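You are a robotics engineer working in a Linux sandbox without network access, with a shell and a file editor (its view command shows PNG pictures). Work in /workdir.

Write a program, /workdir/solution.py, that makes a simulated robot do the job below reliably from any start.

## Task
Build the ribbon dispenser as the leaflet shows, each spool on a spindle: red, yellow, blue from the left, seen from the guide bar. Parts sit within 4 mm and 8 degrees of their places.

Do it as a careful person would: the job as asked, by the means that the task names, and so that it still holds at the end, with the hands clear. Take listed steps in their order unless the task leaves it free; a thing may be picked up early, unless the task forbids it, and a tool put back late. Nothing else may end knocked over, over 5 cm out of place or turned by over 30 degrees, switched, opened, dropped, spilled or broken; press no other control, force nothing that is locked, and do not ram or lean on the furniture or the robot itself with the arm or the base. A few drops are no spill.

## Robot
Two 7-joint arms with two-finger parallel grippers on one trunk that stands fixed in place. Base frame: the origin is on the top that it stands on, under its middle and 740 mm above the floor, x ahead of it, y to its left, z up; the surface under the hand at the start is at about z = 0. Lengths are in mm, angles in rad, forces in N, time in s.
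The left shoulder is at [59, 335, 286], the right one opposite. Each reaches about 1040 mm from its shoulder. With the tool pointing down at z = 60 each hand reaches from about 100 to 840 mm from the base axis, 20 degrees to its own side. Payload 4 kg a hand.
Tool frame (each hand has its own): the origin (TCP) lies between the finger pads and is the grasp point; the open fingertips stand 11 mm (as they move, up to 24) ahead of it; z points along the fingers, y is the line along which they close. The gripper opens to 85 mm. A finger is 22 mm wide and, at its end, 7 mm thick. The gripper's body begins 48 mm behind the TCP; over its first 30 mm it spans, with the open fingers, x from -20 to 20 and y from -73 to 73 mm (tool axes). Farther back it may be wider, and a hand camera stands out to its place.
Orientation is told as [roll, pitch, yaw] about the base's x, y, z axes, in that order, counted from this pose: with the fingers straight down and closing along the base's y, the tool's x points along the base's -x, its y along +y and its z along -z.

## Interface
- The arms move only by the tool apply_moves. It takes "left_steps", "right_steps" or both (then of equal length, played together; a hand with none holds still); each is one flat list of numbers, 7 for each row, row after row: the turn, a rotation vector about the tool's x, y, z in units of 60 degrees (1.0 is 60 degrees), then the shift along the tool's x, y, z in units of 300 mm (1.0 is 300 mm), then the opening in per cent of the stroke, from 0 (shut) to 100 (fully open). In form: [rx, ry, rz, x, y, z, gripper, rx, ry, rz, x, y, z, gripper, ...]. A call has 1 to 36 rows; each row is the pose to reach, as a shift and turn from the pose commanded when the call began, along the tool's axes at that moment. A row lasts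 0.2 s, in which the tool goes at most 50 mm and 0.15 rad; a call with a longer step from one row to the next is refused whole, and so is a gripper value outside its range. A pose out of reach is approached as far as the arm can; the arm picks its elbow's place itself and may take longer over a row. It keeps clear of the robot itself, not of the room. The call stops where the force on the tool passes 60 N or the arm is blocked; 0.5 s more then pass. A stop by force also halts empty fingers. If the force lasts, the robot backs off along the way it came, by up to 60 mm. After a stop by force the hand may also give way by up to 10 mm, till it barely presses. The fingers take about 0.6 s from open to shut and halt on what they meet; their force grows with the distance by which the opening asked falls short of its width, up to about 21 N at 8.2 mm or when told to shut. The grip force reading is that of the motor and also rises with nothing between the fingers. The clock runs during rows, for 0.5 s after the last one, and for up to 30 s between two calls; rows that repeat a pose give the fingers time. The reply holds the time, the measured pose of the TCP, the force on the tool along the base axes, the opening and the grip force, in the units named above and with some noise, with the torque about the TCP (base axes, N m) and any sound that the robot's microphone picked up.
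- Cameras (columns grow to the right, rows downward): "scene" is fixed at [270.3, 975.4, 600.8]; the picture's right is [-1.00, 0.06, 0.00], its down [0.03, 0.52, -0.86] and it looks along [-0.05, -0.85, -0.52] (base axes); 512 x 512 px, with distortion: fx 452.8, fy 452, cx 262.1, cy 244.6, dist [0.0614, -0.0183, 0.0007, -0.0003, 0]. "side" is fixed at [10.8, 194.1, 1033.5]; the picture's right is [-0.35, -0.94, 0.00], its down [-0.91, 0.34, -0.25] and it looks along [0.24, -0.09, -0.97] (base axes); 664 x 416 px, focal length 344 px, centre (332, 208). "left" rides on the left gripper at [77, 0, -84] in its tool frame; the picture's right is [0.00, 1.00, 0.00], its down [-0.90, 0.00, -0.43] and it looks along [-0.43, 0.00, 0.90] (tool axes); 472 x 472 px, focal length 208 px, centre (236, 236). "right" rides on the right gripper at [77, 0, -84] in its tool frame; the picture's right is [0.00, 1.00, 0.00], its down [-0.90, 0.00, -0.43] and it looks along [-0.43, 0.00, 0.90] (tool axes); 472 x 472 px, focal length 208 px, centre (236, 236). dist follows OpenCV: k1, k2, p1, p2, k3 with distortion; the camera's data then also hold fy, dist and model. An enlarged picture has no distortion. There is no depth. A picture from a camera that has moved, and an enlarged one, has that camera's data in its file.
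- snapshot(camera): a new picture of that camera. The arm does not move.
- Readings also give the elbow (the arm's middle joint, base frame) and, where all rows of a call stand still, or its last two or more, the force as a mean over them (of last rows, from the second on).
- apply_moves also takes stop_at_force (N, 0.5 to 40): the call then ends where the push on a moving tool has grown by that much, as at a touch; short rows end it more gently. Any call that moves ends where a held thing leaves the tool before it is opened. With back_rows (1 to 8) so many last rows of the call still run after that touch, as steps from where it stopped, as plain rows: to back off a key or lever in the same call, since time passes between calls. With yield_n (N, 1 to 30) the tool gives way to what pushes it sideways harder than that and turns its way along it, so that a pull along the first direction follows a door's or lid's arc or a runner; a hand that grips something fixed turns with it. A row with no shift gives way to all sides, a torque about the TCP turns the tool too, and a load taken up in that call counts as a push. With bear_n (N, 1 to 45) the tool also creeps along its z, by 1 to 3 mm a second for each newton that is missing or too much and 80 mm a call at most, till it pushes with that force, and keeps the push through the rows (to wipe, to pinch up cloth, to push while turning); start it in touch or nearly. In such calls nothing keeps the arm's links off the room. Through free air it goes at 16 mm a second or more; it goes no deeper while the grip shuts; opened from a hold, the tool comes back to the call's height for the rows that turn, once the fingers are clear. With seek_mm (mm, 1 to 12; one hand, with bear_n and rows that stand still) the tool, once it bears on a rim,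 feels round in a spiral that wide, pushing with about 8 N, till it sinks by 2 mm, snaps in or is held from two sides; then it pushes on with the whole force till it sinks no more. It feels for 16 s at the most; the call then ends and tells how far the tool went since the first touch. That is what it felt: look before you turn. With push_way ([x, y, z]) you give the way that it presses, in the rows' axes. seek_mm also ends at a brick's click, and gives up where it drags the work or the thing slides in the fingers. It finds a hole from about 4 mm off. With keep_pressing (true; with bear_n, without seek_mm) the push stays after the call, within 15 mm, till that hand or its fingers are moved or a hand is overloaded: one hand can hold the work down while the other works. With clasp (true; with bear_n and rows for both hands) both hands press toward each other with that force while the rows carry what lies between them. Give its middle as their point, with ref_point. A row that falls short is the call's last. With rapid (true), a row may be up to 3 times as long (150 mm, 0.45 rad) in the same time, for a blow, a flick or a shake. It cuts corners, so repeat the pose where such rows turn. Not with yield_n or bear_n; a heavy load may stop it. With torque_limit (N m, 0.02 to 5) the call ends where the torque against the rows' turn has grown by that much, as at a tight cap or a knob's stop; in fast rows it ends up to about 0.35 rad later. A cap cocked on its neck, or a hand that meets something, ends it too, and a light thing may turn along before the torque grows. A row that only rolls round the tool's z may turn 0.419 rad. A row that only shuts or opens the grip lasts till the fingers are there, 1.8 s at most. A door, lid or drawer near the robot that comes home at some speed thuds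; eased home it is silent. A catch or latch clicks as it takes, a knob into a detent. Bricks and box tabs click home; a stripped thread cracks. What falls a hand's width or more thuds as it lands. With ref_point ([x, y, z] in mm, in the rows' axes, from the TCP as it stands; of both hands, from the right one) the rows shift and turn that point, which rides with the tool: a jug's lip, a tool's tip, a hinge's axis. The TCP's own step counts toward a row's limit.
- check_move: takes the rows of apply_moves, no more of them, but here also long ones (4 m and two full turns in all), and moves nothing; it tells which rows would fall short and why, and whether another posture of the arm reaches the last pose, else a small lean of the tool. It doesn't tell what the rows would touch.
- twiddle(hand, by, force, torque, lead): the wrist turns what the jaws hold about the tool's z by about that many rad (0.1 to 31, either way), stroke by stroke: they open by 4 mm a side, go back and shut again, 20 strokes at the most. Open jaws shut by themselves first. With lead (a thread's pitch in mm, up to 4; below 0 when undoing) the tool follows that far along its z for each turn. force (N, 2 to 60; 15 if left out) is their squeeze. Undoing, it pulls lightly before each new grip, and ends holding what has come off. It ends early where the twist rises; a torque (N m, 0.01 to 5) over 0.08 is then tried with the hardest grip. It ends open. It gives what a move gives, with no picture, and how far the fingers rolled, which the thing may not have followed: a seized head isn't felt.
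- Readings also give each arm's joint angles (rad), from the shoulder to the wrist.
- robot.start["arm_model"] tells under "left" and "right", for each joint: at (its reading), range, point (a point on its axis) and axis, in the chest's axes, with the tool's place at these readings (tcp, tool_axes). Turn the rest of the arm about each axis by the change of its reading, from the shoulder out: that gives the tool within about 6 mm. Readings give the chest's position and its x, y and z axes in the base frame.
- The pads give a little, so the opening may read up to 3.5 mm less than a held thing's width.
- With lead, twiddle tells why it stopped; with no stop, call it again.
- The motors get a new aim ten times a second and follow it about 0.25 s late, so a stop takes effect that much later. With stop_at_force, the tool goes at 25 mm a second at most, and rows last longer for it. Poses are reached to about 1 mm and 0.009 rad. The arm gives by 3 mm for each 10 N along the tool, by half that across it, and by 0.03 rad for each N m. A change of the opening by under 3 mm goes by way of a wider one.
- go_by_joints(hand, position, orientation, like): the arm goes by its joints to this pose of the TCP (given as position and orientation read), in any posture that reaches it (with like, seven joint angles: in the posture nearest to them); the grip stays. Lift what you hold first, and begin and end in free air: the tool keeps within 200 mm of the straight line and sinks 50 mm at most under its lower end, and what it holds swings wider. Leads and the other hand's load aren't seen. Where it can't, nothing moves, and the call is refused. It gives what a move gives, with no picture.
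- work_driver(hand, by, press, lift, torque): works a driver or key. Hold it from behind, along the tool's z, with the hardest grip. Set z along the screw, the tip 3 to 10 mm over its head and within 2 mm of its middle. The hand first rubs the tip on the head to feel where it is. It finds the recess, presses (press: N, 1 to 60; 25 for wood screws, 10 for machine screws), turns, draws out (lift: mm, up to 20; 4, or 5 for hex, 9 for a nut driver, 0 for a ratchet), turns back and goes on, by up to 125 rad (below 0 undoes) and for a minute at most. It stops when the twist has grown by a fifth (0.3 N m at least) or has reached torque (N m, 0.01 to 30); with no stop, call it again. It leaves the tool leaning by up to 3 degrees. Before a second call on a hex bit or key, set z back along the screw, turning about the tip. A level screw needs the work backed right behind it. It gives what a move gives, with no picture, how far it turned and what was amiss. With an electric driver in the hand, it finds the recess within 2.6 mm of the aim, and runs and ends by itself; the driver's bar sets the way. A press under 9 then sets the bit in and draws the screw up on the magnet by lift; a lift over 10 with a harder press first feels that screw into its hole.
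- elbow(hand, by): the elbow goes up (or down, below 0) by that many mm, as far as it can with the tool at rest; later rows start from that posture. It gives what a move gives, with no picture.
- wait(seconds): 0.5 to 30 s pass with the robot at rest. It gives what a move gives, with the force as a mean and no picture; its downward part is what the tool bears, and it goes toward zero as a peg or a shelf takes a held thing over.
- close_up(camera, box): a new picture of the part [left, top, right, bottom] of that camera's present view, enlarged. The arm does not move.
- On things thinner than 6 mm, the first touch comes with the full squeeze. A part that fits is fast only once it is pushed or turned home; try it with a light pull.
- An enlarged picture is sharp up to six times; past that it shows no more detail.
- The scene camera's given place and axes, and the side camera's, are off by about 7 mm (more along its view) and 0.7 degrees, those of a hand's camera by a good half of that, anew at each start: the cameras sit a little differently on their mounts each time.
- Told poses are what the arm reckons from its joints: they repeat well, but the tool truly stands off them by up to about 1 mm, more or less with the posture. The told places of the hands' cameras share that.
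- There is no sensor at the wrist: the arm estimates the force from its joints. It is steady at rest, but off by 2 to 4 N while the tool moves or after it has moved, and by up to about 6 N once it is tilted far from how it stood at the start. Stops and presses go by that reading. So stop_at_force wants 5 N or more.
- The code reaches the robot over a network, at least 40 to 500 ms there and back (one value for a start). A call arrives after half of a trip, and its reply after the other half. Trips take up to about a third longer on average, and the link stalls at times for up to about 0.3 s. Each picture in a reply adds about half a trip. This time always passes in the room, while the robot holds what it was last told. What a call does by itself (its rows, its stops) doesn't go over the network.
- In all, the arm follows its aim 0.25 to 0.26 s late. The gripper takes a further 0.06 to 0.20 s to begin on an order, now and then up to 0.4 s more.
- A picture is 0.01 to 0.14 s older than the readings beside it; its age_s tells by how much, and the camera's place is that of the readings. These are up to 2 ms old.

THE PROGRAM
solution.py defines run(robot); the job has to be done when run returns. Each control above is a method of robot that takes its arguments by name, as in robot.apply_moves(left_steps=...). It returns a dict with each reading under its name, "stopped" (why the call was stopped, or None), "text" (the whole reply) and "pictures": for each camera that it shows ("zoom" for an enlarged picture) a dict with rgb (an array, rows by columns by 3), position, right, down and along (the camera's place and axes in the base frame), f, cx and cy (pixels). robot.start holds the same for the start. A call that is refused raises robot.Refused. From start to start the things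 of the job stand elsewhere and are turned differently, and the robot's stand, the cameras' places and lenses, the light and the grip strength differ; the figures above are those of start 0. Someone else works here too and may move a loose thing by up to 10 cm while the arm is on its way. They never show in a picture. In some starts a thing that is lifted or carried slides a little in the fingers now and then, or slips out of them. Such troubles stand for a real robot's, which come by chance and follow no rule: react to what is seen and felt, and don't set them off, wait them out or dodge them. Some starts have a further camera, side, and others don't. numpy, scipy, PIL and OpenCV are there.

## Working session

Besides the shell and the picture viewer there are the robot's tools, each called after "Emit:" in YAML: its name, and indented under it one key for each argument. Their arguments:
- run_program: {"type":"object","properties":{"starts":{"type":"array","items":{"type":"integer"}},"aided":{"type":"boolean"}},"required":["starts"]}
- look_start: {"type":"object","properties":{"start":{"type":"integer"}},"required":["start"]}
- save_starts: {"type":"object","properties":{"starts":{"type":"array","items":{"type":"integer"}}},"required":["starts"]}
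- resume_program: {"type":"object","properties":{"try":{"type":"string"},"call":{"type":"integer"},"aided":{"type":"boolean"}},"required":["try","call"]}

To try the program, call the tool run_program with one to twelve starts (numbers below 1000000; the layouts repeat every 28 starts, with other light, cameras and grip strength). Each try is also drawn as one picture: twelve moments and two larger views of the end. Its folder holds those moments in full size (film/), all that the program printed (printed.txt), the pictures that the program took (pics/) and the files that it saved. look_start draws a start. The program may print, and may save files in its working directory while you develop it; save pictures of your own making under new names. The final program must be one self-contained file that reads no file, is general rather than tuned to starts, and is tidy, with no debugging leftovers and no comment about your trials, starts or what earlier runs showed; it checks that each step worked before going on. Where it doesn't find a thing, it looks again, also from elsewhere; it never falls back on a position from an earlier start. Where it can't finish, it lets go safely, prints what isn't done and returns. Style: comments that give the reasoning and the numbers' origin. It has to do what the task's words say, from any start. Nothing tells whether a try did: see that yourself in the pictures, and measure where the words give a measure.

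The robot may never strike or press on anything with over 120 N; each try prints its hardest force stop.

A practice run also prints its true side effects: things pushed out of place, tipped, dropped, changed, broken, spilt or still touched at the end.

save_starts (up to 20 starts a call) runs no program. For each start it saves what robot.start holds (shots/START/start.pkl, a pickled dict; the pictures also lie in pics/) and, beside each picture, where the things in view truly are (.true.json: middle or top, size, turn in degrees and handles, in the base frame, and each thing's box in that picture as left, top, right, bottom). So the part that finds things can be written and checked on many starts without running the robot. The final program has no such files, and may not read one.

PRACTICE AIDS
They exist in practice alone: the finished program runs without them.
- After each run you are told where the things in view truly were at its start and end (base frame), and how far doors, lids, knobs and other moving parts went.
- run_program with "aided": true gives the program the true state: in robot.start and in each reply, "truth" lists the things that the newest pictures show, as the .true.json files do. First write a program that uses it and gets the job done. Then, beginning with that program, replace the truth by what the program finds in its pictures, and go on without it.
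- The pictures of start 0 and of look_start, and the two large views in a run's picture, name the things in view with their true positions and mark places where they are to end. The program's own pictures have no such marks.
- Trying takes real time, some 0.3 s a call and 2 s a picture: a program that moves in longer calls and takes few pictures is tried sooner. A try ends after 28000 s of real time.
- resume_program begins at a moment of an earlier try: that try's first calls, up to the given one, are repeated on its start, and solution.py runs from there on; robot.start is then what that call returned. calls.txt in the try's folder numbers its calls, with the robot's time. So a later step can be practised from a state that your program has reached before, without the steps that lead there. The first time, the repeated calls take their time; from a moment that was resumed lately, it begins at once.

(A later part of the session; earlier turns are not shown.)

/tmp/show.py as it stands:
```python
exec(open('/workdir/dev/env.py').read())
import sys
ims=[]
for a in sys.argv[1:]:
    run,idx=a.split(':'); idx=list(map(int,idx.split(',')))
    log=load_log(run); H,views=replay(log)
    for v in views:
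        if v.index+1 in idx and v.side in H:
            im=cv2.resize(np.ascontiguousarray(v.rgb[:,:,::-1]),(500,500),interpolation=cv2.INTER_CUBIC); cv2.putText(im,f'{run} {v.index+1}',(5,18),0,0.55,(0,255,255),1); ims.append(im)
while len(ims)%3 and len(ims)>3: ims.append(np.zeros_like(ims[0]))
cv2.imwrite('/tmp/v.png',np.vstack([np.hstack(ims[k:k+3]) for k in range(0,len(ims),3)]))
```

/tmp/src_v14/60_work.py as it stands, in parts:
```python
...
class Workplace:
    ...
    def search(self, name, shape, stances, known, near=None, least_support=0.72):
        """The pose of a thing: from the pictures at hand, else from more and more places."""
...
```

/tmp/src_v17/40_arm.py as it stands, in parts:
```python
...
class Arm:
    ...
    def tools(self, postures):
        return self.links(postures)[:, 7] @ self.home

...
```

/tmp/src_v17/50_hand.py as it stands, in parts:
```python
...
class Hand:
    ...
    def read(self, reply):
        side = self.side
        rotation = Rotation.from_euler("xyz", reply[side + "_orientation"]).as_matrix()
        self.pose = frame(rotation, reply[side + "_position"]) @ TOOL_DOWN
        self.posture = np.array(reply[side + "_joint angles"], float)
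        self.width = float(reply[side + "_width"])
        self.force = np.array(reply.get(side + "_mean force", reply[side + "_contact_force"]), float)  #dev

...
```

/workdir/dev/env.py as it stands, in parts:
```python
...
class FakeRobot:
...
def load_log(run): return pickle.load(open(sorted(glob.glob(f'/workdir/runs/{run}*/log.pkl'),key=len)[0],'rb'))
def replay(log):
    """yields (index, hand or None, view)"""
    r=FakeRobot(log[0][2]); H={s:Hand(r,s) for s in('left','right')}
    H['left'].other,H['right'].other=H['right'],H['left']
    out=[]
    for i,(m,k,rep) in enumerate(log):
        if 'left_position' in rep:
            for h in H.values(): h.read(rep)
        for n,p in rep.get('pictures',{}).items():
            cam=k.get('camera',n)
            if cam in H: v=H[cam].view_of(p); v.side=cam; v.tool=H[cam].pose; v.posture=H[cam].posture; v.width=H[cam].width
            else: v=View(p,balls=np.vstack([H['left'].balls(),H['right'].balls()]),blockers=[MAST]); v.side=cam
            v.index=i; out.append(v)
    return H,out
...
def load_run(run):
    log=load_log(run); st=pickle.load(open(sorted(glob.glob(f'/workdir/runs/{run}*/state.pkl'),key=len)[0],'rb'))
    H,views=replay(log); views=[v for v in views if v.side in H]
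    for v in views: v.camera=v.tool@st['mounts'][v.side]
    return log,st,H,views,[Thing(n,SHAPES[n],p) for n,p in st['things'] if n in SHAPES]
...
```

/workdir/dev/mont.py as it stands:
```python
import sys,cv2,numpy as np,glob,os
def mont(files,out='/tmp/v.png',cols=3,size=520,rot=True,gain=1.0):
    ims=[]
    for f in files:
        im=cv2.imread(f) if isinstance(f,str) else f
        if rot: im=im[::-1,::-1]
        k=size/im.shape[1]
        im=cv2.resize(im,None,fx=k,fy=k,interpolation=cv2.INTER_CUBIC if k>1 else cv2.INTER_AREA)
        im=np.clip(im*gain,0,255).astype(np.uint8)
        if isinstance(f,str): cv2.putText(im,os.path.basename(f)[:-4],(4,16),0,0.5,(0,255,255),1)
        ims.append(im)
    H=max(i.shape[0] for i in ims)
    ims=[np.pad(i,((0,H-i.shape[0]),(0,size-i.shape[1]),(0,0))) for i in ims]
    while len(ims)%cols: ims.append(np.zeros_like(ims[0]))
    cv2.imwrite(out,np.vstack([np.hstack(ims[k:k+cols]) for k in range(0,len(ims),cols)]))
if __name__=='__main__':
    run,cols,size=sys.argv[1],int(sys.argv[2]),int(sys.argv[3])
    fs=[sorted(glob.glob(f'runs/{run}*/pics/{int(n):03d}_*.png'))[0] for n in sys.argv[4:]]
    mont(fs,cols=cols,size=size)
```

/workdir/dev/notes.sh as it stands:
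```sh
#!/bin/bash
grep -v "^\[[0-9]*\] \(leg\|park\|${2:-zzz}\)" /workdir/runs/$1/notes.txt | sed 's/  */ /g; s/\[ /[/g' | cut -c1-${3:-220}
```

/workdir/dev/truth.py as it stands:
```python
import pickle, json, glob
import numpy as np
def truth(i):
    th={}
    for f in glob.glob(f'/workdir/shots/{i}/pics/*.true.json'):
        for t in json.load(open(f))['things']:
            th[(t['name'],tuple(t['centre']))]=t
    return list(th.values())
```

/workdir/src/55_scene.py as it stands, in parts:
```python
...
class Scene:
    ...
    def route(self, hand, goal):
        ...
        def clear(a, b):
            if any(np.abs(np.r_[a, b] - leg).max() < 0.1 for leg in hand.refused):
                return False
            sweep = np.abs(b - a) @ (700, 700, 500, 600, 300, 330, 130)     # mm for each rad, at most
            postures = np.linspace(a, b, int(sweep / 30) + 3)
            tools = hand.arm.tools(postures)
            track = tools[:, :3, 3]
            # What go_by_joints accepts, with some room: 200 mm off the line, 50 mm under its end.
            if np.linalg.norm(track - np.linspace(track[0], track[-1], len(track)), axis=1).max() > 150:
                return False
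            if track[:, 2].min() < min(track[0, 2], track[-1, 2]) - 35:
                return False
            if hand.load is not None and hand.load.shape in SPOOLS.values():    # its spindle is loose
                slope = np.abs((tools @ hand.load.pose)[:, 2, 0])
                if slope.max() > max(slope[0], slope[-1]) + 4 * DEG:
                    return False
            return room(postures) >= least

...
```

View /tmp/v.png

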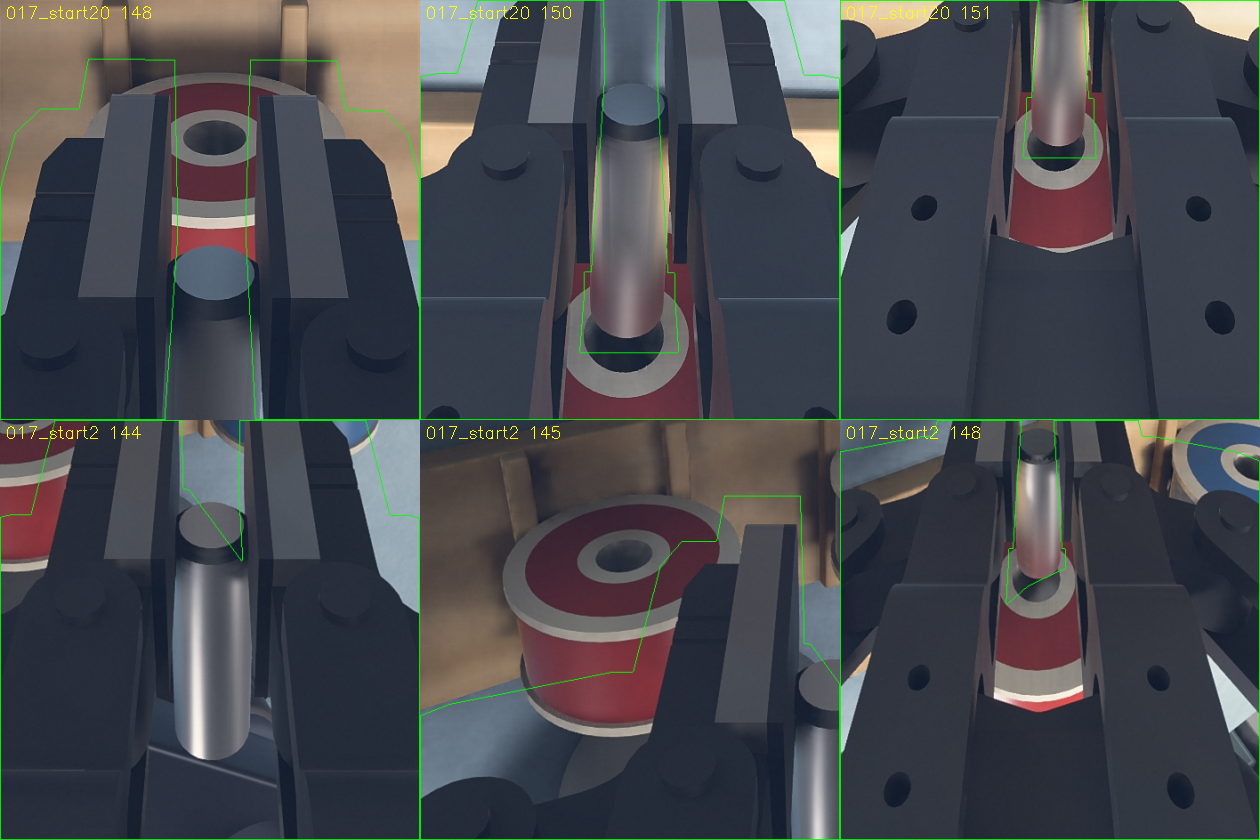

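```bash
cd /workdir; cat > /tmp/m1.py <<'EOF'
exec(open('/workdir/dev/env.py').read())
for run,idx,pts in (('017_start20',151,[(222,252),(180,240),(290,237),(222,158)]),('017_start2',148,[(202,291),(160,278),(245,277)])):
    log,st,H,views,things=load_run(run)
    v=[v for v in views if v.index+1==idx][0]; m=st['mounts'][v.side]
    print(v.size,v.width,m[:3,3], v.tool[:3,3], v.eye)
    for u,w in pts:
        px=np.array([u,w])*v.size[0]/420; r=m[:3,:3]@np.r_[(px-v.centre)/v.f,1]
        print([ (m[:3,3]+r*(x-m[0,3])/r[0]).round(1) for x in (19.5,0,-19.5)])
EOF
python3 /tmp/m1.py; for s in 4 12 17 25 5 1 14; do echo == $s; bash dev/notes.sh 017_start$s 'load\|review\|measure [^ ]* [01]\.[0-9]* [0-9]\{3\}' 120 | grep -A12 'take spindle' | grep 'take\|thread\|stick\|TROUBLE\|centre' | tr '\n' ';' | sed 's/\] \[[^;]*;/];/g' | cut -c1-1500; echo; done
```

```text
[472 472] 11.7 [ 75.58   0.2  -87.92] [307.  511.   47.6] [347.58 576.   134.6 ]
[array([ 19.5,   0.4, -56. ]), array([  0. ,   0.4, -44.9]), array([-19.5,   0.5, -33.8])]
[array([ 19.5,  -3.3, -55. ]), array([  0. ,  -4.5, -43.6]), array([-19.5,  -5.7, -32.1])]
[array([ 19.5,   6.3, -54.7]), array([  0. ,   8.4, -43.2]), array([-19.5,  10.5, -31.6])]
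[array([ 19.5,   0.3, -47.3]), array([  0. ,   0.4, -33.2]), array([-19.5,   0.4, -19.1])]
[472 472] 11.7 [ 78.22   0.13 -79.45] [151.1 -91.2  45.8] [ 234.26 -114.83  116.2 ]
[array([ 19.5,   0.6, -54.2]), array([  0. ,   0.7, -45.8]), array([-19.5,   0.8, -37.4])]
[array([ 19.5,  -3.7, -53.1]), array([  0. ,  -5. , -44.4]), array([-19.5,  -6.2, -35.6])]
[array([ 19.5,   4.9, -53. ]), array([  0. ,   6.5, -44.2]), array([-19.5,   8.1, -35.5])]
== 4
[163] take spindle right 0.62 0.22 0.;[182] thread 31.52 0.35 [31.52 0.38 -0.39];[184] thread 22.59 0.69 [22.59 -0.26 -0.49];[186] thread 13.01 0.71 [13.01 -0.28 -0.68];[192] stick 0.98 124 -0.65;[194] take red spool left 1.56 12. 0.6;[221] take spindle left 0.01 0.22 0.;[240] thread 31.16 0.42 [31.16 0.21 -0.21];[242] thread 22.85 1.74 [22.85 -0.2 -0.51];[244] thread 14.22 2.57 [14.22 0.09 -0.48];[246] thread 12.18 2.84 [12.18 -0.07 -0.48];[279] take spindle left 0.98 0.22 0.;[299] thread 31.3 0.06 [-31.3 -0.16 -0.51];[301] thread 22.29 0.93 [-22.29 0.05 -0.7 ];[303] thread 14.21 2.07 [-14.21 0.07 -0.6 ];[305] thread 12.42 2.77 [-12.42 0.21 -0.57];

== 12
[132] take spindle right 0.3 0.01 0.;[153] thread 30.95 0.01 [-30.95 0.17 -0.39];[155] thread 22.09 0.09 [-22.09 0.03 -0.04];[157] thread 13.16 0.29 [-13.16 0.09 -0.42];[163] stick 0.96 121 0.72;[165] take red spool right 0. 0.03 0.;[190] take spindle right 0. 0.01 0.;[209] thread 30.15 0.19 [30.15 -0.09 0.26];[211] thread 21.28 0.23 [21.28 -0.21 -0.38];[213] thread 12.12 0.21 [12.12 -0.52 -0.5 ];[219] stick 0.96 121 -0.99;[221] take yellow spool left 0.47 0.07 0.;[248] take spindle right 1.02 0.01 0.;[269] thread 30.89 0.32 [-30.89 -0.09 -0.2 ];[271] thread 21.57 0.24 [-21.57 0.15 -0.71];[273] thread 12.46 0.26 [-12.46 0.05 -0.47];[279] stick 0.94 122 0.94;[281] take blue spool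 right 3.17 30.28 1.65;

== 17
[134] take spindle left 0.3 0.13 0.;[156] thread 30.55 0.2 [30.55 -0.18 0.12];[158] thread 21.37 0.46 [21.37 0.25 -0.12];[160] thread 11.89 0.26 [11.89 -0.23 -0.04];[166] stick 0.94 124 -0.97;[168] take red spool left 0.5 0.02 0.;[193] take spindle left 0. 0.13 0.;[212] thread 30.98 0.8 [30.98 -0.02 -0.47];[214] thread 21.7 0.9 [21.7 -0.03 -0.76];[216] thread 13.23 1.53 [13.23 0.01 -0.69];[222] stick 0.97 123 -0.88;[224] take yellow spool left 1.26 0. 0.;[296] take spindle left 0.21 0.13 0.;[316] thread 31.49 0.38 [31.49 0.3 -0.5 ];[318] thread 22.14 0.56 [22.14 0.36 -0.43];[320] thread 13.72 1.53 [13.72 0.14 -0.55];[326] stick 0.94 124 -0.77;[328] take blue spool left 1.99 12. 0.;

== 25
[130] take spindle right 0.3 0. 0.;[151] thread 31.89 0.86 [-31.89 -0.1 -0.17];[153] thread 22.27 1.03 [-22.27 -0.5 -0.4 ];[155] thread 13.01 1. [-13.01 -0.41 -0.36];[161] stick 0.93 124 0.49;[163] take red spool right 0. 0.02 0.;[188] take spindle right 0. 0. 0.;[207] thread 30.31 0.06 [30.31 -0.26 0.12];[209] thread 20.75 0.09 [20.75 -0.08 -0.41];[211] thread 12.65 0.13 [12.65 -0.4 -0.42];[217] stick 0.94 125 -0.61;[219] take yellow spool left 0.3 0.04 0.;[246] take spindle right 0.86 0. 0.;[267] thread 30.96 0.23 [-30.96 0.01 -0.15];[269] thread 21.47 0.25 [-21.47 0.03 -0.47];[271] thread 12.38 0.26 [-12.38 -0.23 -0.53];[277] stick 0.97 119 0.07;[279] take blue spool right 2.12 28. 0.6;

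== 5
[220] take spindle left 0.31 0.21 0.;[241] thread 30.96 0.4 [30.96 0.13 -0.45];[243] thread 21.76 0.33 [21.77 0.17 -0.5 ];[245] thread 12.1 0.52 [12.1 0.19 -0.58];[251] stick 0.97 123 -0.48;[253] take red spool left 0.98 0.03 0.;[278] take spindle left 0.01 0.21 0.;[290] TROUBLE the spindle has slid in the fingers;[302] thread 29.85 -0.85 [29.84 0.15 -0.73];[304] thread 19.96 -0.74 [19.96 0.02 -0.91];[306] thread 14.55 2.11 [14.55 -0.15 -0.7 ];[308] thread 11.89 2.13 [11.9 -0.02 -0.79];[342] take spindle left 0.21 6. 0.;[361] TROUBLE the blue spool is not where it should be;[390] TROUBLE the spindle has slid in the fingers;[443] take spindle left 0.21 6. 0.;[462] TROUBLE the blue spool is not where it should be;[486] TROUBLE the blue spool is not where it should be;[532] take spindle left 0.21 6. 0.;[535] TROUBLE the spindle is not where it should be;[552] take spindle left 0.42 12.02 0.;[572] thread 31.42 -0.11 [-31.42 -0.61 -0.61];[574] thread 22.78 0.17 [-22.79 -0.35 -0.86];[576] thread 14.82 1.35 [-14.82 -0.28 -0.79];[578] thread 12.31 1.7 [-12.31 -0.23 -0.82];

== 1
[162] take spindle left 0.31 0.15 0.;[184] thread 29.78 -0.04 [29.78 0.13 -0.34];[186] thread 20.68 0.26 [20.68 0.11 -0.51];[188] thread 14.23 2.18 [14.24 0.05 -0.46];[190] thread 12.64 2.69 [12.64 0.1 -0.48];[223] take spindle left 0.01 0.15 0.;[235] TROUBLE the spindle has slid in the fingers;[246] thread 30.94 -0.09 [30.94 0.13 0.3 ];[248] thread 21.92 0.01 [21.92 0.24 -0.34];[250] thread 12.44 -0.09 [12.44 -0.34 0.01];[256] stick 0.91 127 -1.16;[284] take spindle left 0.42 0.15 0.;[304] thread 29.84 -0.3 [29.84 -0.24 -0.71];[306] thread 22.05 1.25 [22.05 0.03 -0.78];[308] thread 13.8 3.27 [13.8 -0.35 -0.63];[314] stick 0.95 124 -1.47;[316] take blue spool left 1.2 12. 0.;

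== 14
[210] take spindle left 1. 0.06 0.;[233] thread 31.6 0.74 [31.59 -0.16 -0.82];[235] thread 22.61 0.72 [22.61 0.14 -0.27];[237] thread 14.33 1.5 [14.32 0.08 -0.54];[239] thread 12.19 1.22 [12.19 -0.06 -0.15];[272] take spindle left 0.21 0.06 0.;[291] thread 32.1 0.97 [-32.07 -0.73 -1.18];[293] thread 21.96 0.25 [-21.96 -0.61 -0.75];[295] thread 15.62 3.26 [-15.62 -0.23 -0.6 ];[297] thread 12.24 3.56 [-12.24 -0.16 -0.66];[330] take spindle left 1.57 0.06 0.;[350] thread 30.99 -0.13 [30.99 0.17 -0.54];[352] thread 21.61 -0.17 [21.61 0.22 -0.46];[354] thread 12.68 0.85 [12.68 -0.14 -0.63];[360] stick 0.98 114 -0.29;[362] take blue spool left 3.88 30.27 1.65;
```

```bash
cd /workdir; for s in 4 12 17 25; do echo == $s; bash dev/notes.sh 017_start$s 'review\|load free' 130 | grep -B9 -A7 'spindle has shifted' | cut -c1-110; done; bash dev/notes.sh 017_start4 'review\|load free\|anyhow\|locate' 130 | grep -A12 'spindle is not'
```

```text
== 4
[320] measure blue spool 0.93 977 [-0.03 -0.01 -0.12 0.05 -0.01 0.06]
[321] stick 0.91 100 0.7
[323] width 55.2 [0.07 0.05 -0.15 -0. 0. -0. ]
[329] load blue spool 0.86 623 [-0.21 0.06 -0.11 -0.32 1.02 2.02]
[330] measure base 0.92 531 [-0.72 0.52 -0.33 1.74 1.23 3.94]
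[332] load blue spool 0.89 632 [0.02 -0.01 -0.02 -0.02 0.14 0.03]
[333] measure base 0.9 516 [0.21 -0.13 -0.14 0.89 -0.78 -0.55]
[334] stick 0.47 120 -0.57
[335] stick 0.71 112 -18.12
[335] TROUBLE the spindle has shifted in the blue spool
[338] load blue spool 0.87 633 [-0.01 -0.01 0.03 -0.03 0.07 0.12]
[338] set down blue spool True [332.72 377.14 38.13] 12.93
[341] load blue spool 0.89 633 [-0.02 -0.04 -0.01 -0.02 0.1 -0.25]
[348] measure blue spool 0.88 1005 [0.25 -0.41 -0.22 6.41 -1.42 0.52]
[348] centre blue spool left -18.12
[353] measure blue spool 0.86 619 [1.8 -0.67 0.06 3.16 -0.71 -2.92]
[355] measure blue spool 0.82 570 [0.1 -0.11 -0.04 0.37 -0.08 -1.75]
== 12
[284] measure blue spool 0.88 911 [-0.4 -0.14 0.16 -0.79 -0.11 0.17]
[286] measure blue spool 0.94 874 [0.14 0.05 -0.05 -0.04 -0.01 -0.06]
[287] stick 0.93 102 0.79
[289] width 55.9 [0.08 -0.35 0.43 -0. -0. -0. ]
[295] load blue spool 0.91 726 [0.19 0.1 -0.61 -0.59 0.05 2.56]
[296] measure base 0.94 607 [-0.21 -0.83 -0.07 -3.34 -2.04 0.03]
[298] load blue spool 0.92 727 [0. -0.01 0.01 -0.01 0.15 0.05]
[299] measure base 0.92 615 [-0.14 -0.05 0.02 -0.39 0.59 -0.47]
[300] stick 0.91 125 -1.62
[300] TROUBLE the spindle has shifted in the blue spool
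[303] load blue spool 0.91 727 [-0. -0. 0. -0.05 0. 0.25]
[303] set down blue spool True [245.58 310.6 37.78] 11.94
[306] load blue spool 0.91 728 [-0.01 -0.01 -0.25 -0.01 8.57 0.06]
[313] measure blue spool 0.91 993 [-2.18 -0.53 0.07 -2.44 -0.33 -0.44]
[313] centre blue spool right -1.62
[316] measure blue spool 0.96 594 [0.25 -0.33 -0.01 -1.27 -0.17 -1.06]
[318] measure blue spool 0.97 545 [0.2 0.15 -0.09 1.12 0.15 -0.62]
== 17
[227] measure yellow spool 0.97 1034 [-0.1 0.51 -0.35 1.07 -0.48 1.08]
[229] measure yellow spool 0.96 1006 [0.26 -0.33 -0.01 0.02 -0.01 -0.09]
[230] stick 0.97 122 -1.23
[232] width 55.7 [-0.29 0. 0.48 0. 0. 0. ]
[238] load yellow spool 0.95 618 [-0.09 -0.28 -0.24 -0.43 -0.63 -0.58]
[239] measure base 0.95 950 [-0.35 0.05 -0.07 -0.01 4.2 0.44]
[241] load yellow spool 0.94 616 [0.01 0.01 0. 0.01 0.18 -0.05]
[242] measure base 0.92 693 [-0.16 -0.03 -0.33 -1.03 0.26 1.05]
[243] stick 0.91 138 -1.99
[243] TROUBLE the spindle has shifted in the yellow spool
[246] load yellow spool 0.94 618 [-0.01 0. -0. 0. -0.36 -0.22]
[246] set down yellow spool True [440.94 320.23 37.97] 0.15
[249] load yellow spool 0.94 616 [0. 0.05 -0. 0.07 0.35 -0.2 ]
[256] measure yellow spool 0.94 1015 [2.31 -0.74 0.26 2.29 -1.03 0.67]
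[256] centre yellow spool left -1.99
[259] measure yellow spool 1. 566 [0.07 -0.39 -0.18 -1.45 0.65 -0.03]
[261] measure yellow spool 0.99 539 [-0.27 0.13 -0.28 -0.35 0.16 -0.43]
== 25
[338] inspect red spool 0.94 719 [-0.78 0.2 -0.74 -0.04 3.31 8.29]
[338] inspect yellow spool 0.81 793 [-0.17 -0.49 -4.01 0.02 -4.3 4.61]
[338] inspect blue spool 0.88 796 [0.28 -0.27 0.08 -0.67 15.68 1.24]
[338] inspect bar 0.92 667 [-0.92 0.07 -0.81 -3.38 0.35 0.85]
[338] take yellow spool right 0.81 6. 0.6
[341] measure yellow spool 0.93 792 [1.05 -0.47 2.7 -0.15 3.45 -5.27]
[343] measure yellow spool 0.91 729 [-0.09 -0.14 -0.1 -0.08 1.9 -0.1 ]
[344] stick 0. 0 0.
[345] stick 0. 0 0.
[345] TROUBLE the spindle has shifted in the yellow spool
[357] inspect base 0.92 2352
[357] inspect cheek 0.92 438 [0.2 -0.07 0.14 -4.6 -3.32 5.04]
[357] inspect cheek 0.84 445 [0.48 -0.09 0.17 1.38 -8.51 7.41]
[357] inspect cheek 0.92 457 [0.2 0.1 0.14 2.8 -7.53 5.63]
[357] inspect cheek 0.95 446 [0.18 0.27 0.08 3.61 -0.79 1.43]
[357] inspect red spool 0.94 720 [0.32 -0.19 -0.45 0.24 -4.98 -3.22]
[357] inspect yellow spool 0.88 814 [-0.2 0.64 1. 0.55 -2.72 8.5 ]
[357] TROUBLE the spindle is not where it should be
[374] verify spindle 0.39 325 [341.51 400.41 21.72] [-3.93 7.99 0.23 -0.28 -0.24 -0.36]
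[374] verify free 0.41 437 [341.85 402.58 30.42] [0.94 0.3 -0.13]
[383] verify spindle 0.33 239 [333.18 369.46 37.29] [-1.71 -6.25 -0.22 0.01 -0. -38.52]
[383] verify free 0.44 315 [340.65 397.3 38.48] [-0.9 -0.43 -0.06]
[398] verify spindle 0.37 364 [342.74 400.47 21.01] [-0.09 -0.81 -0.44 -0.34 0.36 -0.27]
[398] verify free 0.7 171 [337.76 406.29 6.47] [-0.17 -0.29 0.94]
[450] verify spindle 0.4 453 [610.1 -325.62 21.5 ] [-3.79 0.43 -0.02 0.08 -0.07 46.35]
[450] verify free 0.36 596 [605.49 -306.51 57.1 ] [-0.16 -0.41 0.9 ]
[458] END the spindle is nowhere to be seen
```

```bash
cd /workdir; for s in 4 12 17; do bash dev/notes.sh 017_start$s 'review\|load free\|measure' 130 | grep -A7 '\] centre' | cut -c1-90; done; python3 /tmp/show.py 017_start4:321,334,335,355,356,357
```

```text
[348] centre blue spool left -18.12
[356] stick 0.61 105 4.96
[357] stick 0.49 61 4.99
[357] TROUBLE the spindle is not where it should be
[365] locate spindle [((0.85, 0.79, 28), [345.0, 392.0, 21.0]), ((0.85, 0.79, 28), [345.0,
[374] verify spindle 0.39 325 [341.51 400.41 21.72] [-3.93 7.99 0.23 -0.28 -0.24 -0.36]
[374] anyhow [0.41 0.37 0.34 0.38 0.41 0.41 0.46 0.37] 458
[374] verify free 0.41 437 [341.85 402.58 30.42] [0.94 0.3 -0.13]
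[313] centre blue spool right -1.62
[319] stick 0.93 121 -1.28
[325] stick 0.91 119 0.91
[327] take blue spool right 0. 0.04 0.
[333] stick 0.96 118 0.11
[335] width 55.1 [-0.11 -0.47 -0.34 -0. -0. 0. ]
[341] load blue spool 0.95 615 [-0.34 0.11 -0.24 0.19 -0.12 -0.67]
[344] load blue spool 0.94 617 [-0.01 -0.01 0.01 -0.02 0.18 0.02]
[256] centre yellow spool left -1.99
[262] stick 0.92 120 -1.25
[268] stick 0.87 122 -0.35
[270] take yellow spool left 1.26 0.01 0.
[276] stick 0.98 119 -0.66
[278] width 54.9 [-0.56 0.03 0.21 -0. -0. 0. ]
[284] load yellow spool 0.95 458 [0.04 -0.45 -0.35 -0.73 -0.91 -1.96]
[287] load yellow spool 0.95 497 [-0.01 0.01 -0.01 0.02 0.48 0.11]
```

View /tmp/v.png

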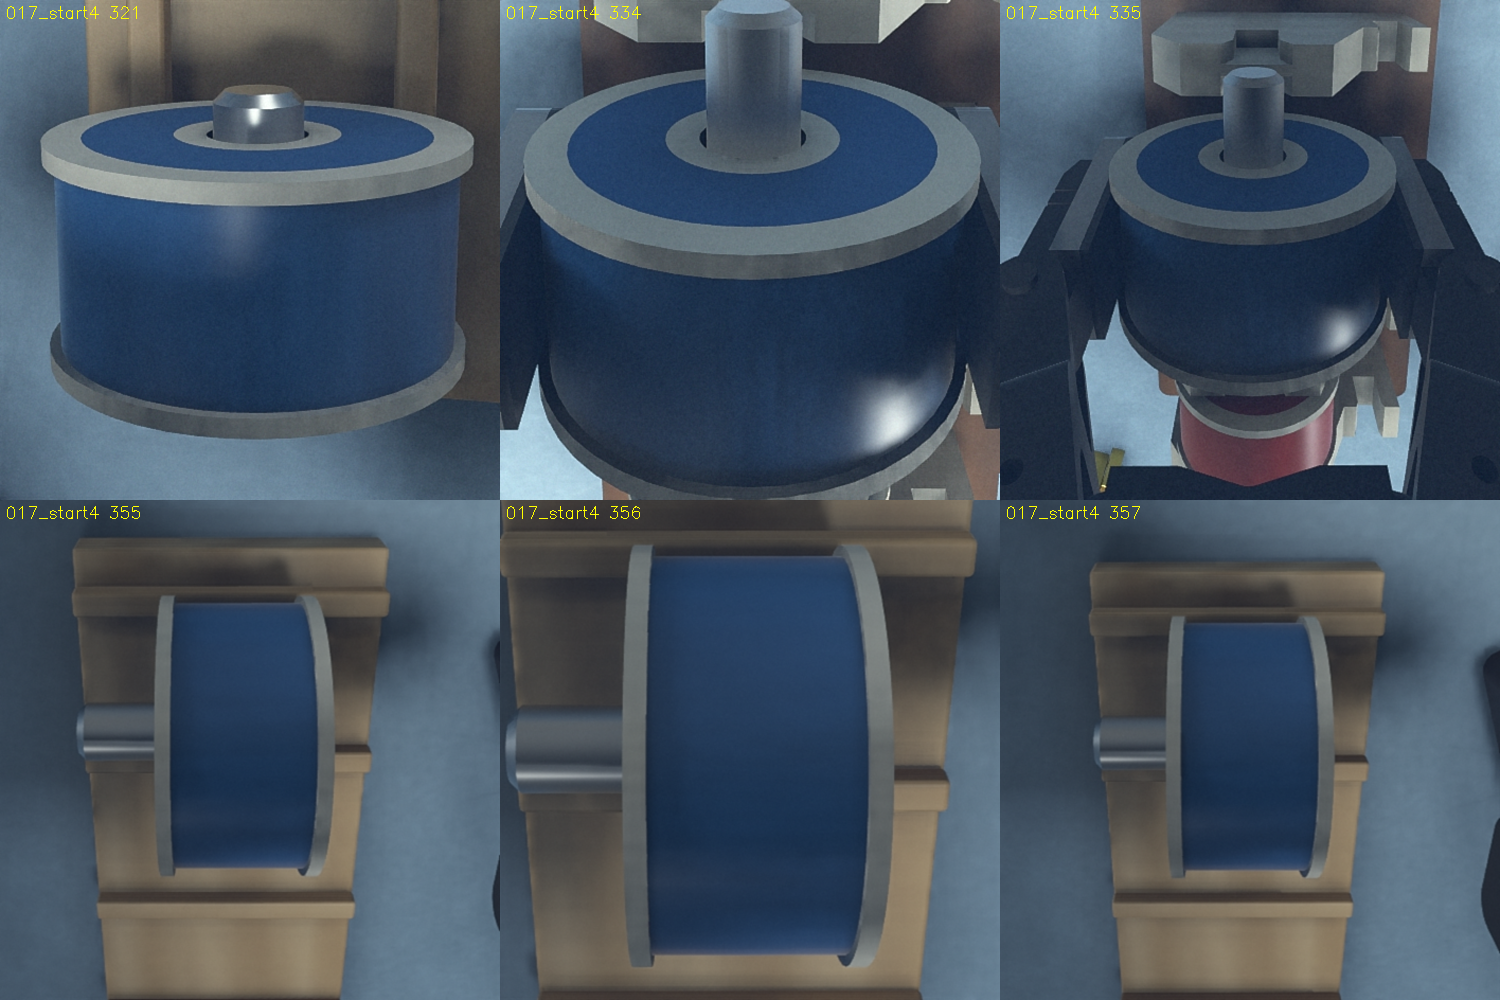

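```bash
cd /workdir; cat > /tmp/m2.py <<'EOF'
exec(open('/workdir/dev/env.py').read())
import re,os
for run in sorted(os.listdir('runs')):
    if run[:3] not in ('017','015'): continue
    L=[l for l in open(f'runs/{run}/notes.txt')]; log=None
    for i,l in enumerate(L):
        if re.search(r'take \w+ spool',l):
            st=[]; side=l.split()[4]
            for m in L[i+1:]:
                if ' take ' in m or 'TROUBLE' in m or 'lower' in m: break
                if ' stick ' in m: st.append((int(m[1:m.index(']')]),float(m.split()[-1])))
            if len(st)<2: continue
            log=log or load_log(run); h=Hand(FakeRobot(log[0][2]),side)
            a,b=st[0][0],st[1][0]; out=[]; ax=None; t0=None
            for k in range(a,b):
                n,kw,rep=log[k]
                if 'left_position' not in rep: continue
                q0=h.posture; h.read(rep)
                if ax is None: ax=np.array([1.,0,0])
                if n=='go_by_joints':
                    T=h.arm.tools(np.linspace(q0,h.posture,9)); s=np.degrees(np.arcsin(T[:,2,0]))
                    out.append('%.1f/%.1f/%.1f dq%.1f %.1fs'%(s[0],s[4],s[-1],np.abs(h.posture-q0).max(),rep['time_s']-t0))
                t0=rep['time_s']
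            print(run[2:],' '.join(l.split()[2:4]),l.split()[6],'%.1f->%.1f'%(st[0][1],st[-1][1]),out)
EOF
python3 /tmp/m2.py | cut -c1-170
```

```text
5_start11 red spool 12. -1.0->-1.0 ['-0.0/-2.7/0.2 dq0.9 3.6s']
5_start11 yellow spool 0. -0.6->-0.9 ['0.2/0.4/-0.1 dq3.6 11.6s', '-0.1/-0.6/0.1 dq0.4 2.0s']
5_start11 blue spool 28. -0.7->-0.3 ['-0.1/-1.0/-0.0 dq0.3 2.4s', '-0.0/-0.0/-0.1 dq2.8 9.1s', '-0.1/0.7/0.0 dq0.3 1.7s']
5_start13 red spool 0. -0.1->-0.2 ['0.2/0.0/-0.0 dq2.4 7.6s']
5_start13 yellow spool 0. -0.3->-0.3 ['0.1/0.1/0.1 dq3.8 11.8s']
5_start13 blue spool 6. -1.2->-1.2 ['-0.1/0.2/-0.2 dq0.9 3.1s']
5_start29 red spool 0.05 0.0->0.0 ['0.1/-1.7/-0.1 dq1.2 4.2s']
5_start29 yellow spool 0.05 -1.0->-1.0 ['0.2/-3.8/0.0 dq0.7 2.9s']
5_start29 blue spool 12. -0.9->-0.8 ['0.1/1.6/0.5 dq0.6 2.7s']
5_start3 red spool 0.03 0.7->-0.7 ['-0.2/0.0/-0.1 dq2.2 7.3s']
5_start3 yellow spool 0.11 -1.1->-1.1 ['0.1/0.1/0.0 dq1.1 4.1s']
5_start3 blue spool 0.06 0.9->-0.9 ['-0.1/-0.1/-0.2 dq2.2 7.1s']
5_start63 red spool 0.1 -0.5->-0.2 ['0.1/-0.4/-0.2 dq2.3 7.7s']
5_start63 yellow spool 0.01 -0.4->-0.1 ['-0.0/-0.3/-0.1 dq2.2 7.5s']
5_start63 blue spool 0.09 0.0->0.1 ['0.3/-0.1/0.1 dq2.5 8.1s']
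7_start1 red spool 0.1 -1.3->-1.2 ['0.1/-2.6/0.0 dq4.3 13.5s']
7_start1 yellow spool 0.1 -1.2->-1.4 ['-0.1/0.0/-0.1 dq3.8 12.3s', '-0.1/-1.0/-0.1 dq0.3 1.9s']
7_start1 blue spool 12. -1.6->-0.5 ['0.1/0.0/0.0 dq0.0 2.7s', '0.0/-8.5/-11.9 dq1.6 6.4s']
7_start1 blue spool 12. -0.9->-0.8 ['-0.1/1.2/-0.2 dq0.6 3.0s']
7_start12 red spool 0.03 0.8->-0.6 ['-0.1/-0.1/-0.2 dq1.0 3.7s']
7_start12 yellow spool 0.07 -1.1->-0.9 ['0.0/-0.3/0.1 dq3.2 9.9s']
7_start12 blue spool 30.28 0.8->-1.6 ['10.3/13.8/0.1 dq1.9 6.3s', '0.1/5.9/11.6 dq0.3 1.7s']
7_start12 blue spool 0.04 0.1->0.1 ['-0.3/-0.3/-0.3 dq0.3 1.6s', '-0.3/0.0/-0.3 dq2.0 6.6s']
7_start14 red spool 16.92 0.2->-0.2 ['-11.7/-12.7/-12.0 dq1.6 4.9s']
7_start14 yellow spool 6. -0.1->-0.1 ['-0.1/-0.0/-0.3 dq1.7 5.4s']
7_start14 blue spool 30.27 0.4->-0.5 ['-10.6/-11.2/-11.9 dq2.0 6.1s']
7_start17 red spool 0.02 -1.1->-1.1 ['0.1/1.6/-0.2 dq0.8 3.4s']
7_start17 yellow spool 0. -1.2->-2.0 ['0.1/0.5/0.1 dq3.1 10.2s', '0.1/-2.7/-0.5 dq0.5 2.4s']
7_start17 yellow spool 0.01 -0.7->-0.1 ['-0.1/-0.7/-0.0 dq0.4 2.4s', '-0.0/2.4/-0.2 dq0.8 3.0s']
7_start17 blue spool 12. -0.9->-0.1 ['-0.2/-0.5/0.1 dq0.2 2.3s', '0.1/-0.0/0.1 dq3.4 10.6s', '0.1/2.7/0.4 dq0.6 2.7s']
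7_start25 red spool 0.02 0.6->-0.6 ['-0.1/-0.1/-0.1 dq1.4 5.2s']
7_start25 yellow spool 0.04 -0.7->-0.7 ['0.0/0.1/-0.2 dq3.6 11.4s']
7_start25 blue spool 28. 0.1->-0.2 ['-0.0/-0.7/-0.1 dq1.2 4.1s', '-0.1/-0.4/-0.3 dq1.4 5.1s']
7_start25 yellow spool 6. 0.0->0.0 []
7_start4 red spool 12. -0.7->-0.7 ['0.0/-2.3/-0.3 dq0.7 3.2s']
7_start4 yellow spool 0.01 -1.2->-1.1 ['0.2/-0.5/0.5 dq0.9 3.3s']
7_start4 blue spool 16.91 0.7->-18.1 ['11.6/6.0/0.1 dq1.1 3.9s', '0.1/2.9/11.7 dq2.1 6.8s']
7_start5 red spool 0.03 -0.5->-0.6 ['-0.0/-3.7/-0.2 dq0.8 3.0s']
7_start5 yellow spool 0.01 -0.3->-0.2 ['0.1/-0.1/-0.1 dq3.4 10.8s', '-0.1/0.4/0.2 dq0.3 1.7s']
7_start5 blue spool 0.06 -0.0->-0.1 ['-0.0/0.4/-0.0 dq2.8 9.2s', '-0.0/-0.2/-0.1 dq0.3 1.7s']
```

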